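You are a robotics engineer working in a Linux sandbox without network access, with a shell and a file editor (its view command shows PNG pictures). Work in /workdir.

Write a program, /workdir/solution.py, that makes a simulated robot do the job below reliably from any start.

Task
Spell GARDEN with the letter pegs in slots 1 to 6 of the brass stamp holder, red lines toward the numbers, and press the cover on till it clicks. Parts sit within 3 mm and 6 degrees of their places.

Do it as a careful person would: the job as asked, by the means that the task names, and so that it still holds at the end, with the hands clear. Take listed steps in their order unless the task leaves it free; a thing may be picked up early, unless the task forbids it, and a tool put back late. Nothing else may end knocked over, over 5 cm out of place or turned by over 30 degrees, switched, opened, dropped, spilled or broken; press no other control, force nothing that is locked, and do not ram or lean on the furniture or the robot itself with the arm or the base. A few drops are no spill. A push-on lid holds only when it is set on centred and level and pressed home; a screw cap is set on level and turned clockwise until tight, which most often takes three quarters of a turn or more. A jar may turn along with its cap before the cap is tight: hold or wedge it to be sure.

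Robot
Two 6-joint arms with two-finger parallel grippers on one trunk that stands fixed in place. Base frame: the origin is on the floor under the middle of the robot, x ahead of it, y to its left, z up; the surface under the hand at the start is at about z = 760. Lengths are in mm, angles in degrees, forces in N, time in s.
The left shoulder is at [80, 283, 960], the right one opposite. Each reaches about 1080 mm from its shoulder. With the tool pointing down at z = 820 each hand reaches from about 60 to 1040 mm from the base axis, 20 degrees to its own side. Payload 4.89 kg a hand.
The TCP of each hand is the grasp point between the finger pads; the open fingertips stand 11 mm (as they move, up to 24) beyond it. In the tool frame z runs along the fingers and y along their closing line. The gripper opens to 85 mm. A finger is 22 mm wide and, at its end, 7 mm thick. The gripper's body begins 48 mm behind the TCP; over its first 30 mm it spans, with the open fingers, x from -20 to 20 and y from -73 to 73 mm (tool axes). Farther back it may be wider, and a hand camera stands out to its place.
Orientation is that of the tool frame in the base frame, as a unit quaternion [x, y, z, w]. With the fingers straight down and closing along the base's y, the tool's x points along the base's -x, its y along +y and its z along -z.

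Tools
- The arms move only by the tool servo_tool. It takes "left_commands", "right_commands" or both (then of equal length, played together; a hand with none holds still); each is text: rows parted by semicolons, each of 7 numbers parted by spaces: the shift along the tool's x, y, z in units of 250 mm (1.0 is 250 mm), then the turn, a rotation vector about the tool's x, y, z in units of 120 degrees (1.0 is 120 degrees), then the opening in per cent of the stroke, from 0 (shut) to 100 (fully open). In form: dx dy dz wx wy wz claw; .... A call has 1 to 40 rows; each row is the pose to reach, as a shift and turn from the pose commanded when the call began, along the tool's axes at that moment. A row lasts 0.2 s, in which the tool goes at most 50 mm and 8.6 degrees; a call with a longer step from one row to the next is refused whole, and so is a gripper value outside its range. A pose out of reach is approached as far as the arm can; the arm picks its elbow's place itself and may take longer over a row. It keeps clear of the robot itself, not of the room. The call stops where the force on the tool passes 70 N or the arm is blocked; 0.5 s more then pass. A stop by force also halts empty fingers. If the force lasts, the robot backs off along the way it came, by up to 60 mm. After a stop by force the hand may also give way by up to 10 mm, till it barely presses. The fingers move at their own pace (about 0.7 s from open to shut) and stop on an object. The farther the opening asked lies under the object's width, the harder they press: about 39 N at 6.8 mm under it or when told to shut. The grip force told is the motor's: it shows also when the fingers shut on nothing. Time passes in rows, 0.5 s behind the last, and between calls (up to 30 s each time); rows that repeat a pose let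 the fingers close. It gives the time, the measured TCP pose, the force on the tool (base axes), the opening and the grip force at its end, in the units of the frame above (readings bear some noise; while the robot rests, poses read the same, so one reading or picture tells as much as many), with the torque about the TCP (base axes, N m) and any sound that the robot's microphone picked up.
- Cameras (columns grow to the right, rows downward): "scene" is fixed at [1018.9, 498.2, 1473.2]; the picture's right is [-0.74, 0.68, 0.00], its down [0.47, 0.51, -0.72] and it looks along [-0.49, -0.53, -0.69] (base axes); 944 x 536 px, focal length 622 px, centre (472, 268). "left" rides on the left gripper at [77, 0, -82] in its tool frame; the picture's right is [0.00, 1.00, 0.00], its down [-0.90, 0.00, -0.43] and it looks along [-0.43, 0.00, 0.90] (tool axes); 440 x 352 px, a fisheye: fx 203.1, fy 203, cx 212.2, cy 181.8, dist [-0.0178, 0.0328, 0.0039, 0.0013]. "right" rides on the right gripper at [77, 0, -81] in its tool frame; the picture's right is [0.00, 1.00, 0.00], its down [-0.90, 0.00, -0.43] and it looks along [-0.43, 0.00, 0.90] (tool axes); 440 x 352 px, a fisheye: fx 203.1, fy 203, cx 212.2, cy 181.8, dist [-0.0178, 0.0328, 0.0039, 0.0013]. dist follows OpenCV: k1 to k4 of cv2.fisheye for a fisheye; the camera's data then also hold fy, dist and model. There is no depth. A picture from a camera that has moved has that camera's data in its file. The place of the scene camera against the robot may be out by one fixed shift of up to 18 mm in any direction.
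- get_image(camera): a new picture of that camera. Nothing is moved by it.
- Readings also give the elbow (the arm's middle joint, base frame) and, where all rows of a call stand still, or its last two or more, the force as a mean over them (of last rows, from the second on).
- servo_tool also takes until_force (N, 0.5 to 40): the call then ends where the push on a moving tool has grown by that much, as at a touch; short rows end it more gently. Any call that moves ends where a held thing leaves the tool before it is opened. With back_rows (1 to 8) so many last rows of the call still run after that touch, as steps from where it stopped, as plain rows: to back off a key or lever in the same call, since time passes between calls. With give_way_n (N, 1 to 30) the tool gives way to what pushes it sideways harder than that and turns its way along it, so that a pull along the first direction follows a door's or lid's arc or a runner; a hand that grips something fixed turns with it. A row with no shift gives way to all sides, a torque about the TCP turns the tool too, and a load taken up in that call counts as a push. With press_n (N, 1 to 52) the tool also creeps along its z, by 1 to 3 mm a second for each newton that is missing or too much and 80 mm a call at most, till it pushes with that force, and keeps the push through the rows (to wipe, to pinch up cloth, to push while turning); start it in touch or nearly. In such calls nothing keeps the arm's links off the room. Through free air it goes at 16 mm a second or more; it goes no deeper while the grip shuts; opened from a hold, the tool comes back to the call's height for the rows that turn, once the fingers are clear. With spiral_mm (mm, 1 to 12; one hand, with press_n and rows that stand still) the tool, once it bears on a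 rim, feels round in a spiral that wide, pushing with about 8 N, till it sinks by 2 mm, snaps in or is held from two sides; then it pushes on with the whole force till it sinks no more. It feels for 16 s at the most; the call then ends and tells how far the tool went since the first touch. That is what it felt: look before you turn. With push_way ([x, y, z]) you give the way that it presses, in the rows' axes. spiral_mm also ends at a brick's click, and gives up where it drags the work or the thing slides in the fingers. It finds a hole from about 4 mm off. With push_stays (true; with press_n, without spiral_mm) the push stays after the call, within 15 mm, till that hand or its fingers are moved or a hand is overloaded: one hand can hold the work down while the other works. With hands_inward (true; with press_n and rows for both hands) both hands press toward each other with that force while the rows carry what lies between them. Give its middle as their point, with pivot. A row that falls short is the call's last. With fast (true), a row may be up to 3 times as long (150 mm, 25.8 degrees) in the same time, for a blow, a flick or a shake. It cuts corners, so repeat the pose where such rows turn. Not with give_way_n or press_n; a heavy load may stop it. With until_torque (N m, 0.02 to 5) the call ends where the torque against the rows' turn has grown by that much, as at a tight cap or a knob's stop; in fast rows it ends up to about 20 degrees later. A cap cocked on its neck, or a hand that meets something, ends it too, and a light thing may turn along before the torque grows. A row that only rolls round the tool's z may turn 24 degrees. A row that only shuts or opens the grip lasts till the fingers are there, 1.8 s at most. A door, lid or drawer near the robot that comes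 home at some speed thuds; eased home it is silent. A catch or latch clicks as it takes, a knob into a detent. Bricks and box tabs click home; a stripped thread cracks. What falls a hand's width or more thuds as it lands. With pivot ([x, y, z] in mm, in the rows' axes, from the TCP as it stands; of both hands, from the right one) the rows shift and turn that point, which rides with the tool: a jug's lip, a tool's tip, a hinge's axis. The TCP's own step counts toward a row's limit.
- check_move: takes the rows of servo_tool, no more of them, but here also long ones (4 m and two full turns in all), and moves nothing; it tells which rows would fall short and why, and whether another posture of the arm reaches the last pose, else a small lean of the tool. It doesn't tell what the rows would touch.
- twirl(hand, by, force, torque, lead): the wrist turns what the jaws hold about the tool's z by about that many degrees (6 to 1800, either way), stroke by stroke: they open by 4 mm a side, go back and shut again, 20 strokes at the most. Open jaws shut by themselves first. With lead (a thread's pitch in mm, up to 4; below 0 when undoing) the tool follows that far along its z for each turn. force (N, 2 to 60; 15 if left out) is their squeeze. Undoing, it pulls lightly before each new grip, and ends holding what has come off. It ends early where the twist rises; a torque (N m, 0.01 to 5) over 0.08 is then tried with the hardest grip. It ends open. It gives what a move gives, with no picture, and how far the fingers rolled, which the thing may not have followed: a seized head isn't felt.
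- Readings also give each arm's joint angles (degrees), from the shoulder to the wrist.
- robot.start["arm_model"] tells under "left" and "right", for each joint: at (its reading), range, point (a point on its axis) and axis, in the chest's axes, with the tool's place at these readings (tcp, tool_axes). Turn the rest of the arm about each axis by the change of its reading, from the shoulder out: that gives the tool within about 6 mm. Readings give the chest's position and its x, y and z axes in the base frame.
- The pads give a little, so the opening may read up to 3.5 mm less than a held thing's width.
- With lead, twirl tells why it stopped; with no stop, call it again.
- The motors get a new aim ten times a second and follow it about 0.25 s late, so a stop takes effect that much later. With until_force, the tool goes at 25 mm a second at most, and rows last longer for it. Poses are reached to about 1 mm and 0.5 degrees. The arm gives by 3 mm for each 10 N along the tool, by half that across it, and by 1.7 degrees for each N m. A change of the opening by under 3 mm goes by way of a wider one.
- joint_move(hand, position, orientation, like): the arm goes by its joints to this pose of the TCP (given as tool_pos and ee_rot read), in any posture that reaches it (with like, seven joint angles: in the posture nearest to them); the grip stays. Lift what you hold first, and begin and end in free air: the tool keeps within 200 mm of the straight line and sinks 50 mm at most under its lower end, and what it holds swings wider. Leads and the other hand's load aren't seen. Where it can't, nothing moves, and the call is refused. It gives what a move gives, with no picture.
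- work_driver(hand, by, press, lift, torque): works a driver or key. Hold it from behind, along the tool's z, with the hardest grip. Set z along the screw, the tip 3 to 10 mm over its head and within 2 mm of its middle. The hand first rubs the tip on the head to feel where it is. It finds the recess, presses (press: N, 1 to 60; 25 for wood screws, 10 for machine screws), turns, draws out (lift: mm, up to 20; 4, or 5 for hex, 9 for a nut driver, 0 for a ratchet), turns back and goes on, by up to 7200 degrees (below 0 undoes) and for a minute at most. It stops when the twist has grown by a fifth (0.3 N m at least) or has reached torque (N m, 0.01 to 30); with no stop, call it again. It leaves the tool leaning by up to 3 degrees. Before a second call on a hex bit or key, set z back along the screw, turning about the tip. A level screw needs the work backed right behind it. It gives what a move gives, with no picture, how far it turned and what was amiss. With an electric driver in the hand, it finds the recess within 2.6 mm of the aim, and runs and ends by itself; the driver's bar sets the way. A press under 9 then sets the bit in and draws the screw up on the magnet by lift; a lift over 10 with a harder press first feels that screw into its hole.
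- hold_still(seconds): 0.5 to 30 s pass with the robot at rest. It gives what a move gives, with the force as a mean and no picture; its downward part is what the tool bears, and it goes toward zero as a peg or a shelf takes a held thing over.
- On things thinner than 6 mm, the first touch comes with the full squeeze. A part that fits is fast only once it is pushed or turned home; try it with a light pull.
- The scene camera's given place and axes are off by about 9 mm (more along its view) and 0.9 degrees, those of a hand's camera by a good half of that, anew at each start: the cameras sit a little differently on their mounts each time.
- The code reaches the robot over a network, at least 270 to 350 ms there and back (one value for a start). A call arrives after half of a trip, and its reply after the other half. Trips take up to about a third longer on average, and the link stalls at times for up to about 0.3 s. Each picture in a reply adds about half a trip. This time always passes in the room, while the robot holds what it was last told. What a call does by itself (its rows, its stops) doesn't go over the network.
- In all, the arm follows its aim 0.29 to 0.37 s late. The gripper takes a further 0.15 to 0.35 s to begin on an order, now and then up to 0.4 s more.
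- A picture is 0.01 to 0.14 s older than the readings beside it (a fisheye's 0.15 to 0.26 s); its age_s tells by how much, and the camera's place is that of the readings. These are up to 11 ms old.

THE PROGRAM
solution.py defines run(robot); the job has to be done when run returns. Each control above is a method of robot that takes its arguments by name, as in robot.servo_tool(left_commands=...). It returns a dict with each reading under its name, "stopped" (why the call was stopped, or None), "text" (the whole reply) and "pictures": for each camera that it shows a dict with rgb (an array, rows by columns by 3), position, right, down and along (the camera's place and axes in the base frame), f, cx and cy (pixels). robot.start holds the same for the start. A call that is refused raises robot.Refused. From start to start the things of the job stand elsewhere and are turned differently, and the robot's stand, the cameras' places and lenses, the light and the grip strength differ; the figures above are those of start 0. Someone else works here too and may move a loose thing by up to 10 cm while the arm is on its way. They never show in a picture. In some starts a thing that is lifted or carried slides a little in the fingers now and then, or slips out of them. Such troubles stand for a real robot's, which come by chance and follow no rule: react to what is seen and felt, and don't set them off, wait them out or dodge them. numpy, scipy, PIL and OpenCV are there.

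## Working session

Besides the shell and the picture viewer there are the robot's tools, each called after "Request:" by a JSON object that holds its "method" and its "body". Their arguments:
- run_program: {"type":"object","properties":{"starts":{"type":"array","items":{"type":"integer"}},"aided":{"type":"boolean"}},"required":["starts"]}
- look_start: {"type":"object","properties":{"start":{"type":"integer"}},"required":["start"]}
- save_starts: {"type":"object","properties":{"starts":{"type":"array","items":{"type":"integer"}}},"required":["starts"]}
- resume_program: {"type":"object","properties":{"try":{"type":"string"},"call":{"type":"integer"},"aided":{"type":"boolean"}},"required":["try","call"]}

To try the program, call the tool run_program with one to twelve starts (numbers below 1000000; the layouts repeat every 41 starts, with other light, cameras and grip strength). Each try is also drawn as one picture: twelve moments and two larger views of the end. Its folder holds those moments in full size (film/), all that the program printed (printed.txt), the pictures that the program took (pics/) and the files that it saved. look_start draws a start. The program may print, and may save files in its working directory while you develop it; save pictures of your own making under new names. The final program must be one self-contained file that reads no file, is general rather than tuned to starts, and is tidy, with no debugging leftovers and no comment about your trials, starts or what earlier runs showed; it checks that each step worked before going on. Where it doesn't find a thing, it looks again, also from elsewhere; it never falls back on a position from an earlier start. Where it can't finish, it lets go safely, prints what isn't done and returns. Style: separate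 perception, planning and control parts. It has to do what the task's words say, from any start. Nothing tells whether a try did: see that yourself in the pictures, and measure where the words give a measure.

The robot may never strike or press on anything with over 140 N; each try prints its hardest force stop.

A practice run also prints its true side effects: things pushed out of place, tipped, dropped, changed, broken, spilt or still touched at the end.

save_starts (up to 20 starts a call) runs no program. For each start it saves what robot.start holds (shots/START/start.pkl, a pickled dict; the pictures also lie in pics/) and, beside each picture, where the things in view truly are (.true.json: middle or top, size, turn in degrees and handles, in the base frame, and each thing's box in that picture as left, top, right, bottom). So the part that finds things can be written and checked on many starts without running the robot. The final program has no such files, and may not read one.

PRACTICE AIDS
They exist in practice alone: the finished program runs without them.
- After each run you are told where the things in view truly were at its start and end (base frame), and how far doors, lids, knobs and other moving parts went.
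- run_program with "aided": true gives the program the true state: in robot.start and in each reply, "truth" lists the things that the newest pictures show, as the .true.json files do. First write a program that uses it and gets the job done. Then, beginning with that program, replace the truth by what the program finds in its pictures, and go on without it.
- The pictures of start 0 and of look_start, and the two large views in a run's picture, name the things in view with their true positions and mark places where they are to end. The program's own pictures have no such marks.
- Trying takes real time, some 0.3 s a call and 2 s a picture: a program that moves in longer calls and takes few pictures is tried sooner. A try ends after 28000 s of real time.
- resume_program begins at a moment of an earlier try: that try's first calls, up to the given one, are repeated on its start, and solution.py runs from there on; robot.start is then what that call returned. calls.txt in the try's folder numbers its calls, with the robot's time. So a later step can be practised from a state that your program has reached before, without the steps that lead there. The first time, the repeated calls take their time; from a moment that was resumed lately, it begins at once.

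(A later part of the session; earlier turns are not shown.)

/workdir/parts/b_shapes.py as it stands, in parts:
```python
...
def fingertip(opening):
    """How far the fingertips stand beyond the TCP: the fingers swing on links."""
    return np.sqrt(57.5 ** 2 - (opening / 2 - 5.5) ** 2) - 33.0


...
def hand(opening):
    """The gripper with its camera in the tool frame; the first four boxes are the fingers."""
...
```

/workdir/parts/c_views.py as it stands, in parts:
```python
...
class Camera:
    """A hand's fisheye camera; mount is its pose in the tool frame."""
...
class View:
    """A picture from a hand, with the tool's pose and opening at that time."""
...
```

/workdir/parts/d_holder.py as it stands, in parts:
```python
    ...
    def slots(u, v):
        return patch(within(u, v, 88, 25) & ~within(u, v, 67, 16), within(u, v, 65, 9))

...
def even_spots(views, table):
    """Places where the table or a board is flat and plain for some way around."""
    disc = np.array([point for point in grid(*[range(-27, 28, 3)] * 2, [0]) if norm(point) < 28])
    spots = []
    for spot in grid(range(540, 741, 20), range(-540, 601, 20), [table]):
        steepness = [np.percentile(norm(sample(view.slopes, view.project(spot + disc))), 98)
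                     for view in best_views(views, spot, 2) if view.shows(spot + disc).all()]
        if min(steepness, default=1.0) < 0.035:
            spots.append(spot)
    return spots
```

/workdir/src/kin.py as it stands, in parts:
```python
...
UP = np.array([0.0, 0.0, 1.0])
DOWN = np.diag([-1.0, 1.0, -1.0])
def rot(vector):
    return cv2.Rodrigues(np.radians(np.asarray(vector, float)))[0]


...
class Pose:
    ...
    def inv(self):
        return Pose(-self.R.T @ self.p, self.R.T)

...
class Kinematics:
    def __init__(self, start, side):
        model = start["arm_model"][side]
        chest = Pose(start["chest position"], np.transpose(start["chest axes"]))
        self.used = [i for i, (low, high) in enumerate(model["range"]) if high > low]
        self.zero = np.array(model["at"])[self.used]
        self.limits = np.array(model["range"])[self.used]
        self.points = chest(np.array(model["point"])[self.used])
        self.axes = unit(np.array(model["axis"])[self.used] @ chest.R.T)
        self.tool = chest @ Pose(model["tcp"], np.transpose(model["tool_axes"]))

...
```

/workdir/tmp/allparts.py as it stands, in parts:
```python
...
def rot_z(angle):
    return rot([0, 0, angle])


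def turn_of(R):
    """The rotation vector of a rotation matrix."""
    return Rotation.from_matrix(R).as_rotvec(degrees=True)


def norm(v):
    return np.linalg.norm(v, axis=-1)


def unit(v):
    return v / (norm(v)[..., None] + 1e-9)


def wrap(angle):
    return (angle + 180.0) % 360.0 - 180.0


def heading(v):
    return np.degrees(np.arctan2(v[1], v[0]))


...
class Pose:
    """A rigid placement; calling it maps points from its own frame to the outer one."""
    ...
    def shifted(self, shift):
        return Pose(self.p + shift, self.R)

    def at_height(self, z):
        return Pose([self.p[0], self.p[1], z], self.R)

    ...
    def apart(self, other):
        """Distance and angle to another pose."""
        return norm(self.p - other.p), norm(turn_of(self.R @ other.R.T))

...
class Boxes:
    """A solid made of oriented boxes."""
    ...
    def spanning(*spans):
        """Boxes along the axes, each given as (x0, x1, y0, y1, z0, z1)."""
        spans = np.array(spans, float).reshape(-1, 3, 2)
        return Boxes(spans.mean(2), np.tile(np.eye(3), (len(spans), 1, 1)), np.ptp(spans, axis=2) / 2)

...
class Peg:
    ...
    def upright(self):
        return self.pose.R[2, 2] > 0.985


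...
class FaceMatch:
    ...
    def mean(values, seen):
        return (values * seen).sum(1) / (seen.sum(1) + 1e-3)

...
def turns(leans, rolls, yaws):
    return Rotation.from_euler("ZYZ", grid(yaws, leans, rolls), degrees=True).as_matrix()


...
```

View /workdir/tmp/a.png

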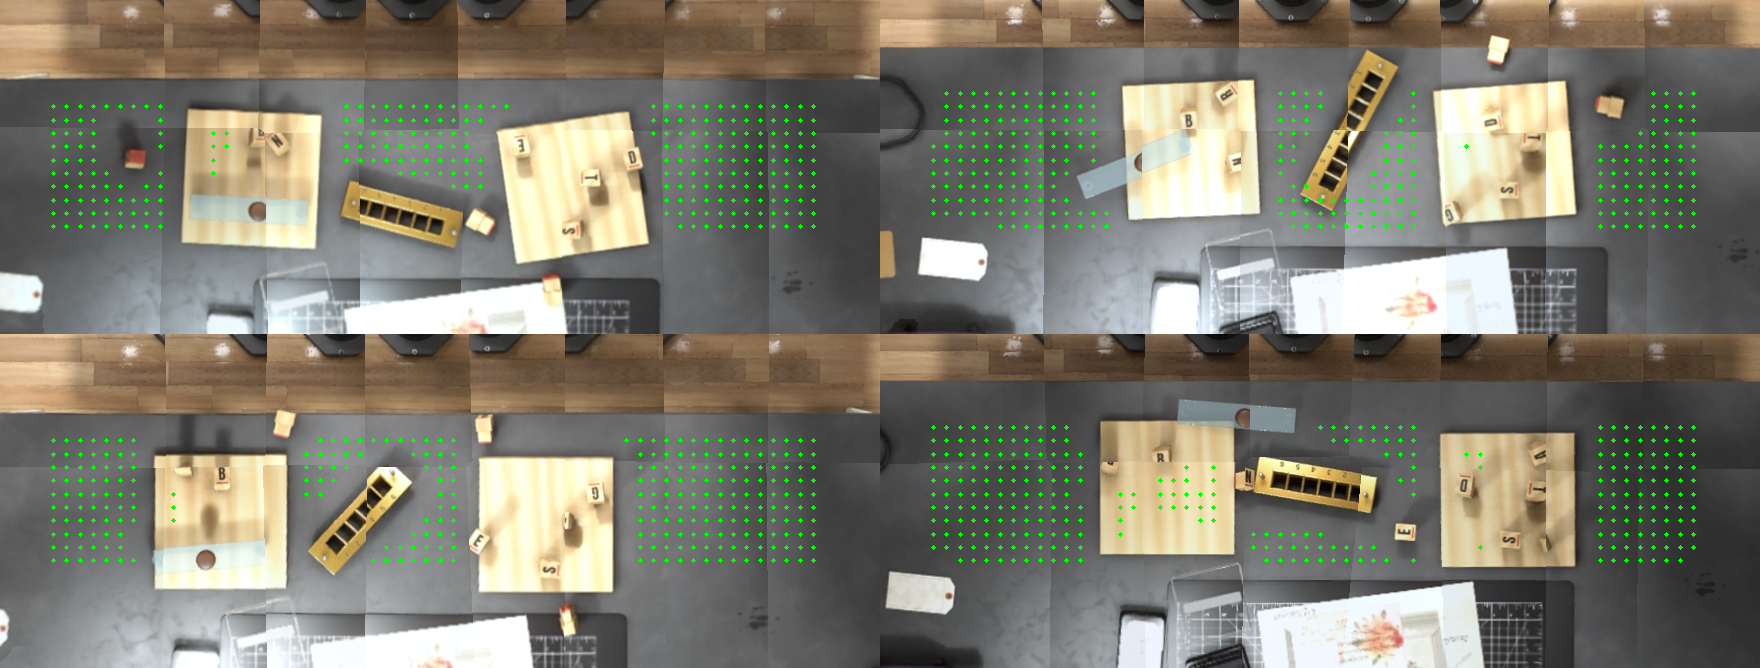

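```bash
cd /workdir && sed -i 's/min(steepness, default=1.0) < 0.035/min(steepness, default=1.0) < 0.045/' parts/d_holder.py && cat > parts/f_planning.py <<'E'


# ======================================================================================
# Planning: what is known, paths, reach, grips
# ======================================================================================

SAFE_HEIGHT = 60.0     # nothing in the working area stands higher above the table
TRAVEL_HEIGHT = 122.0  # at this height of the TCP the hand and its load clear all that
FULL_OPENING = 85.0


class Scene:
    """What is known of the table and the things on it."""

    def __init__(self):
        self.table, self.holder, self.cover = NOMINAL_TABLE, None, None
        self.filled, self.pegs, self.spots = (), [], []

    def seat(self, slot):
        return self.holder @ seat(slot)

    def peg(self, letter):
        return max((peg for peg in self.pegs if peg.letter == letter), key=lambda peg: peg.likeness, default=None)

    @property
    def fixtures(self):
        """The holder with its pegs, and the cover."""
        solid = sum((PEG.at(seat(slot)) for slot in self.filled), HOLDER).at(self.holder)
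        return solid + COVER.at(self.cover) if self.cover else solid

    def solids(self, without=None):
        return sum((peg.solid for peg in self.pegs if peg is not without), self.fixtures)

    def shortfall(self, solid):
        """How much higher a solid has to be to pass over everything."""
        return max(0.0, self.table + SAFE_HEIGHT - solid.corners[..., 2].min())


def tool_turn(yaw, tilt=0.0):
    """The tool pointing down, turned by yaw; a positive tilt raises its camera."""
    return rot_z(yaw) @ rot([0, tilt, 0]) @ DOWN


def lean_and_yaw(R):
    """A tool's orientation as its lean from the vertical (a rotation vector) and its yaw."""
    axis = np.cross(-UP, R[:, 2])
    lean = unit(axis) * np.degrees(np.arctan2(norm(axis), -R[2, 2]))
    return lean, Pose(R=rot(-lean) @ R @ DOWN).yaw


def line(a, b, step, long_way=False):
    """Tool poses from a to b, each within one row's reach of the one before."""
    (lean_a, yaw_a), (lean_b, yaw_b) = lean_and_yaw(a.R), lean_and_yaw(b.R)
    spin = wrap(yaw_b - yaw_a)
    spin -= 360.0 * np.sign(spin) * long_way
    count = int(np.ceil(max(norm(b.p - a.p) / step, (abs(spin) + norm(lean_b - lean_a)) / 8.3, 1)))
    return [Pose(a.p + t * (b.p - a.p), rot(lean_a + t * (lean_b - lean_a)) @ tool_turn(yaw_a + t * spin))
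            for t in np.arange(1, count + 1) / count]


class Kinematics:
    """The joints of one arm, from the robot's own model."""

    def __init__(self, start, side):
        model = start["arm_model"][side]
        chest = Pose(start["chest position"], np.transpose(start["chest axes"]))
        self.used = [i for i, (low, high) in enumerate(model["range"]) if high > low]
        self.zero = np.array(model["at"])[self.used]
        self.low, self.high = np.array(model["range"])[self.used].T
        self.points = chest(np.array(model["point"])[self.used])
        self.axes = unit(np.array(model["axis"])[self.used] @ chest.R.T)
        self.tool = chest @ Pose(model["tcp"], np.transpose(model["tool_axes"]))
        self.base = self.points[0]

    def forward(self, q):
        link, points, axes = Pose(), [], []
        for point, axis, angle in zip(self.points, self.axes, q - self.zero):
            points.append(link(point))
            axes.append(link.R @ axis)
            R = rot(axis * angle)
            link = link @ Pose(point - R @ point, R)
        return link @ self.tool, np.array(points), np.array(axes)

    def solve(self, goal, q):
        """Joint angles near q that put the tool at the goal, or None."""
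        for _ in range(20):
            tool, points, axes = self.forward(q)
            error = np.r_[goal.p - tool.p, 300.0 * np.radians(turn_of(goal.R @ tool.R.T))]
            if norm(error) < 0.5:
                return q
            J = np.hstack([np.cross(axes, tool.p - points), 300.0 * axes]).T
            step = np.degrees(np.linalg.solve(J.T @ J + 25.0 * np.eye(len(q)), J.T @ error))
            q = q + step / max(1.0, np.abs(step).max() / 20.0)
        return None

    def within_limits(self, q, margin):
        return q is not None and np.all(q > self.low + margin) and np.all(q < self.high - margin)

    def reaches(self, goal, table):
        """Can the tool take this pose with travel to spare in each joint and the wrist above the things?"""
        q = self.zero.copy()
        q[0] += self.axes[0, 2] * wrap(heading(goal.p - self.base) - heading(self.tool.p - self.base))
        q[-1] += self.axes[-1, 2] * wrap(lean_and_yaw(goal.R)[1] - lean_and_yaw(self.forward(q)[0].R)[1])
        q = self.solve(goal, q)
        if q is None:
            return False
        q[-1] = wrap(q[-1])
        return self.within_limits(q, 9.0) and self.forward(q)[1][3:5, 2].min() > table + SAFE_HEIGHT + 65

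    def follow(self, poses, q):
        for pose in poses:
            q = self.solve(pose, q)
            if not self.within_limits(q, 1.0):
                return None
        return q

    def route(self, pose, q, legs):
        """Poses along legs (end, step), turning the way round that the wrist allows; None if it can't."""
        poses = []
        for end, step in legs:
            ways = ((way, self.follow(way, q)) for way in (line(pose, end, step, long) for long in (False, True)))
            way, q = next((option for option in ways if option[1] is not None), (None, None))
            if way is None:
                return None
            poses, pose = poses + way + [end], end
        return poses


@dataclass(eq=False)
class Grip:
    """A way to hold a thing: the tool's pose in the thing's frame, and the width between the pads."""
    tool: Pose
    width: float
    cost: float = 0.0


@dataclass
class Pickup:
    """A grip that one arm can take on a thing where it lies, coming in with this opening."""
    side: str
    grip: Grip
    opening: float
    cost: float


def head_grip(turn, tilt, depth, offset=0.0, cost=0.0):
    """A grip on a peg's head, with the fingertips depth beyond its middle and offset along its x."""
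    R, width = tool_turn(turn, tilt), HEAD_SIZE[turn % 180 == 0]
    return Grip(Pose([offset, 0, -HEAD_LENGTH / 2] + R[:, 2] * (depth - fingertip(width)), R), width, cost)


def setting_grips(slot, filled):
    """Grips to set a peg with: fingers beside the row, off a seated neighbour, camera over the empty slots."""
    offset = 2.0 * ((slot - 1 in filled) - (slot + 1 in filled))
    return [head_grip(180, 0, 2, offset), head_grip(0, 0, 2, offset, cost=1.0)]


TURNING_GRIPS = [head_grip(turn, tilt, depth, cost=-depth / 6) for turn in range(0, 360, 90)
                 for tilt in range(-165, 181, 15) for depth in (0, -3)]
KNOB_GRIPS = [Grip(Pose([0, 0, 7 + fingertip(2 * KNOB_RADIUS)], tool_turn(turn)), 2 * KNOB_RADIUS) for turn in (90, 270)]
PEG_FACINGS = {0: 0, 90: 1, 105: 1}  # lean at which a peg may be let go: the quarter turns it then lacks


def quarter_turns(R):
    """How many quarter turns a peg with this attitude lacks to stand upright."""
    return 0 if R[2, 2] > 0.985 else 1 if R[2, 2] > -0.6 else 2


def resting(solid, R, spot):
    """The pose in which a solid with this attitude rests with its middle over the spot."""
    corners = solid.at(Pose(R=R)).corners.reshape(-1, 3)
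    return Pose(spot - np.r_[corners.mean(0)[:2], corners[:, 2].min()], R)


class Planner:
    """Chooses arms, grips and places for what the scene holds."""

    def __init__(self, scene, kinematics):
        self.scene, self.kinematics, self.failed = scene, kinematics, []

    def reaches(self, side, tool):
        """Can the arm take this pose, and the one above it from which it travels?"""
        above = tool.at_height(max(tool.p[2], self.scene.table + TRAVEL_HEIGHT))
        return all(self.kinematics[side].reaches(pose, self.scene.table) for pose in (above, tool))

    def approach(self, tool, opening):
        """The tool drawn back along its fingers until the hand is above everything."""
        back = self.scene.shortfall(hand(opening).at(tool)) / -tool.R[2, 2]
        return tool @ Pose([0, 0, -max(back, 25.0)])

    def room(self, tool, opening, obstacles=NOTHING):
        """The hand's clearance in this pose and on its way in; all but the fingers keep well off the table."""
        heights = hand(opening).at(tool).corners[..., 2].min(1) - self.scene.table
        room = min(heights[:4].min(), heights[4:].min() - 17)
        for back in (0, 12, 30, 55):
            solid = hand(opening).at(tool @ Pose([0, 0, -back]))
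            room = min(room, solid[:4].gap(obstacles), solid[4:].gap(obstacles) - 4)
        return room

    def pickups(self, pose, grips, obstacles, least_room):
        """The ways to pick up a thing, the best first."""
        found = []
        for grip in grips:
            tool = pose @ grip.tool
            lean = norm(lean_and_yaw(tool.R)[0])
            if lean > 55 or abs(tool.R[2, 1]) > 0.45:
                continue
            room, opening = max((min(self.room(tool, grip.width + play, obstacles), play / 2), grip.width + play)
                                for play in (7, 12))
            if room < least_room:
                continue
            tried = sum(np.all(np.array(tool.apart(other)) < [12, 20]) for other in self.failed)
            cost = grip.cost + lean / 40 + 0.6 * (6 - room) + 4 * tried
            found += [Pickup(side, grip, opening, cost + norm(tool.p - arm.base) / 300)
                      for side, arm in self.kinematics.items()
                      if self.reaches(side, tool) and self.reaches(side, self.approach(tool, opening))]
        return sorted(found, key=lambda pickup: pickup.cost)

    def delivery(self, pose, grips, goal, obstacles, least_room=2.0):
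        """A pickup with which the thing can go straight to its goal, or None."""
        return next((pickup for pickup in self.pickups(pose, grips, obstacles, least_room)
                     if self.reaches(pickup.side, goal @ pickup.grip.tool)), None)

    def releases(self, grip, lacking):
        """Tilts of the tool at which a peg in this grip can be let go to lack so many quarter turns."""
        for tilt in sorted(range(-45, 61, 15), key=abs):
            R = tool_turn(0, tilt) @ grip.tool.R.T
            lean = np.degrees(np.arccos(np.clip(R[2, 2], -1, 1)))
            if PEG_FACINGS.get(15 * round(lean / 15)) == lacking:
                if self.room(resting(PEG, R, self.scene.table * UP) @ grip.tool, grip.width + 10) > 3:
                    yield tilt

    def places(self, side, grip, solid, tilt, tool, obstacles):
        """Poses in which an arm can put down what it holds, the handiest from this tool pose first."""
        yaw = lean_and_yaw(tool.R)[1]
        middle = np.mean([arm.base for arm in self.kinematics.values()], 0)

        def effort(spot):
            return norm(spot - tool.p) / 250 + norm(spot - middle) / 150 + max(0.0, 600 - spot[0]) / 40

        taken = []
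        for spot in sorted(self.scene.spots, key=effort):
            free = Boxes.spanning((-1, 1, -1, 1, 0, 30)).at(Pose(spot)).gap(obstacles, 45.0) >= 45
            if free and len(taken) < 14 and all(norm(spot - other) > 50 for other in taken):
                taken.append(spot)
        for spot, spin in itertools.product(taken, sorted(range(-150, 181, 30), key=abs)):
            pose = resting(solid, tool_turn(yaw + spin, tilt) @ grip.tool.R.T, spot)
            there = pose @ grip.tool
            if (solid.at(pose).gap(obstacles) > 12 and self.room(there, grip.width + 10, obstacles) > 3
                    and self.reaches(side, there) and self.reaches(side, self.approach(there, grip.width + 10))):
                yield pose

    def workable(self, pose, slot, obstacles):
        """Could a peg let go in this pose be set in its slot, or else be stood up, with the next grip?"""
        if quarter_turns(pose.R) == 0:
            return self.delivery(pose, setting_grips(slot, self.scene.filled), self.scene.seat(slot), obstacles)
        flat = resting(PEG, rot(90 * unit(np.cross(UP, pose.R[:, 2]))) @ rot(-np.degrees(np.arccos(pose.R[2, 2]))
                       * unit(np.cross(UP, pose.R[:, 2]))) @ pose.R, pose(PEG_MIDDLE) * [1, 1, 0] + self.scene.table * UP)
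        return self.pickups(flat, self.standing_grips, obstacles, 3.0)

    @cached_property
    def standing_grips(self):
        return [grip for grip in TURNING_GRIPS if any(True for _ in self.releases(grip, 0))]

    def regrip(self, peg, slot):
        """A pickup, and places to put the peg down so that it is nearer to being set; None if there is none."""
        obstacles, lacks = self.scene.solids(peg), quarter_turns(peg.pose.R)
        for least_room in (2.5, 0.5, -2.0):
            pickups = self.pickups(peg.pose, TURNING_GRIPS, obstacles, least_room)
            for lacking in range(min(lacks, 1) + 1):
                ways = [(pickup, tilt) for pickup in pickups for tilt in self.releases(pickup.grip, lacking)]
                for pickup, tilt in sorted(ways, key=lambda way: way[0].cost + abs(way[1]) / 60)[:6]:
                    places = self.places(pickup.side, pickup.grip, PEG, tilt, peg.pose @ pickup.grip.tool, obstacles)
                    places = (pose for pose in places if self.workable(pose, slot, obstacles))
                    first = next(places, None)
                    if first:
                        return pickup, itertools.chain([first], places)
        return None

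    def viewpoint(self, side, mount, target, distance, yaw, tilt, load=NOTHING):
        """A tool pose from which the camera looks at the target, drawn in to where the arm reaches."""
        R = tool_turn(yaw, tilt)
        tool = Pose(target - R @ mount([0, -0.15 * distance, 0.99 * distance]), R)
        tool = tool.shifted(self.scene.shortfall((hand(FULL_OPENING) + load).at(tool)) * UP)
        inward = unit((self.kinematics[side].base - tool.p) * [1, 1, 0])
        return next((pose for pose in (tool.shifted(inward * pull) for pull in range(0, 130, 15))
                     if self.reaches(side, pose)), None)
E
cat > parts/g_control.py <<'E'


# ======================================================================================
# Control
# ======================================================================================

class Trouble(Exception):
    """A step did not come out as planned."""


class Arm:
    """One arm. aim is the pose last commanded, to which the rows of the next call refer."""

    def __init__(self, robot, side):
        self.robot, self.side, self.reading = robot, side, robot.start
        self.kinematics = Kinematics(robot.start, side)
        self.camera = Camera(robot.start["pictures"][side], self.pose)
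        self.aim, self.opening, self.grip = self.pose, FULL_OPENING, None
        self.sounds = []

    def read(self, name):
        return self.reading[f"{self.side}_{name}"]

    @property
    def pose(self):
        return Pose(self.read("tool_pos"), Rotation.from_quat(self.read("ee_rot")).as_matrix())

    def play(self, poses, **options):
        """Run one call through these poses; True if it was stopped."""
        steps = [self.aim.inv() @ pose for pose in poses]
        rows = [np.r_[step.p / 250, turn_of(step.R) / 120, 100 * self.opening / FULL_OPENING] for step in steps]
        text = "; ".join(" ".join(f"{value:.7f}" for value in row) for row in rows)
        try:
            self.reading = self.robot.servo_tool(**{f"{self.side}_commands": text}, **options)
        except self.robot.Refused as refusal:
            raise Trouble(f"the {self.side} arm refused a move: {refusal}") from refusal
        self.sounds += [text for text in self.reading["text"].splitlines() if text.startswith("heard")]
        stopped = bool(self.reading["stopped"])
        strayed = np.any(np.array(self.pose.apart(poses[-1])) > [4.0, 1.5])
        self.aim = self.pose if stopped or strayed else poses[-1]
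        if self.grip and self.read("grip_width") < self.grip.width - 6:
            self.grip = None
            raise Trouble(f"the {self.side} hand lost what it held")
        return stopped

    def travel(self, goal, height):
        """Go to a pose in free air by way of this height."""
        start = self.aim
        height = height if np.any(np.array(start.apart(goal)) > [12, 6]) else 0.0
        legs = [(start.at_height(max(height, start.p[2])), 14.0), (goal.at_height(max(height, goal.p[2])), 45.0),
                (goal, 25.0)]
        legs = [leg for leg, before in zip(legs, [start, legs[0][0], legs[1][0]]) if max(leg[0].apart(before)) > 0.01]
        poses = self.kinematics.route(start, np.array(self.read("joint angles"))[self.kinematics.used], legs)
        if poses is None:
            raise Trouble(f"the {self.side} arm has no way to {goal.p.round()}")
        poses.append(goal)
        for first in range(0, len(poses), 21):
            if self.play(poses[first:first + 21]):
                raise Trouble(f"the {self.side} arm was stopped: {self.reading['stopped']}")
        if np.any(np.array(self.pose.apart(goal)) > [12.0, 4.0]):
            raise Trouble(f"the {self.side} arm fell short of {goal.p.round()}")

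    def feel(self, legs, force):
        """Go slowly along legs (end, step) until the push grows by force; True at such a touch."""
        poses = [self.aim]
        for end, step in legs:
            poses += line(poses[-1], end, step)
        touched = self.play(poses[1:], until_force=force)
        if touched:
            way = unit(poses[-1].p - poses[-2].p)
            on_line = poses[-1].shifted(way * ((self.pose.p - poses[-1].p) @ way))
            self.aim = on_line if norm(on_line.p - self.pose.p) < 2.5 else self.pose
        return touched

    def search(self, force, width):
        """Press along the fingers and feel round in a spiral until what is held sinks in."""
        self.play([self.aim] * 3, press_n=force, spiral_mm=width)
        self.aim = self.pose

    def open(self, opening):
        self.grip, self.opening = None, opening
        self.play([self.aim])

    def close_on(self, grip):
        """Shut the fingers on a thing; gives the width that they find, None if they find nothing."""
        self.open(grip.width - 12)
        width = self.read("grip_width")
        if width > grip.width - 6:
            self.grip = Grip(grip.tool, width)
            return width
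        return None

    def photograph(self):
        picture = self.robot.get_image(camera=self.side)["pictures"][self.side]
        return View(picture["rgb"], self.camera, self.pose, self.read("grip_width"))
E
```

```text
(no output)
```

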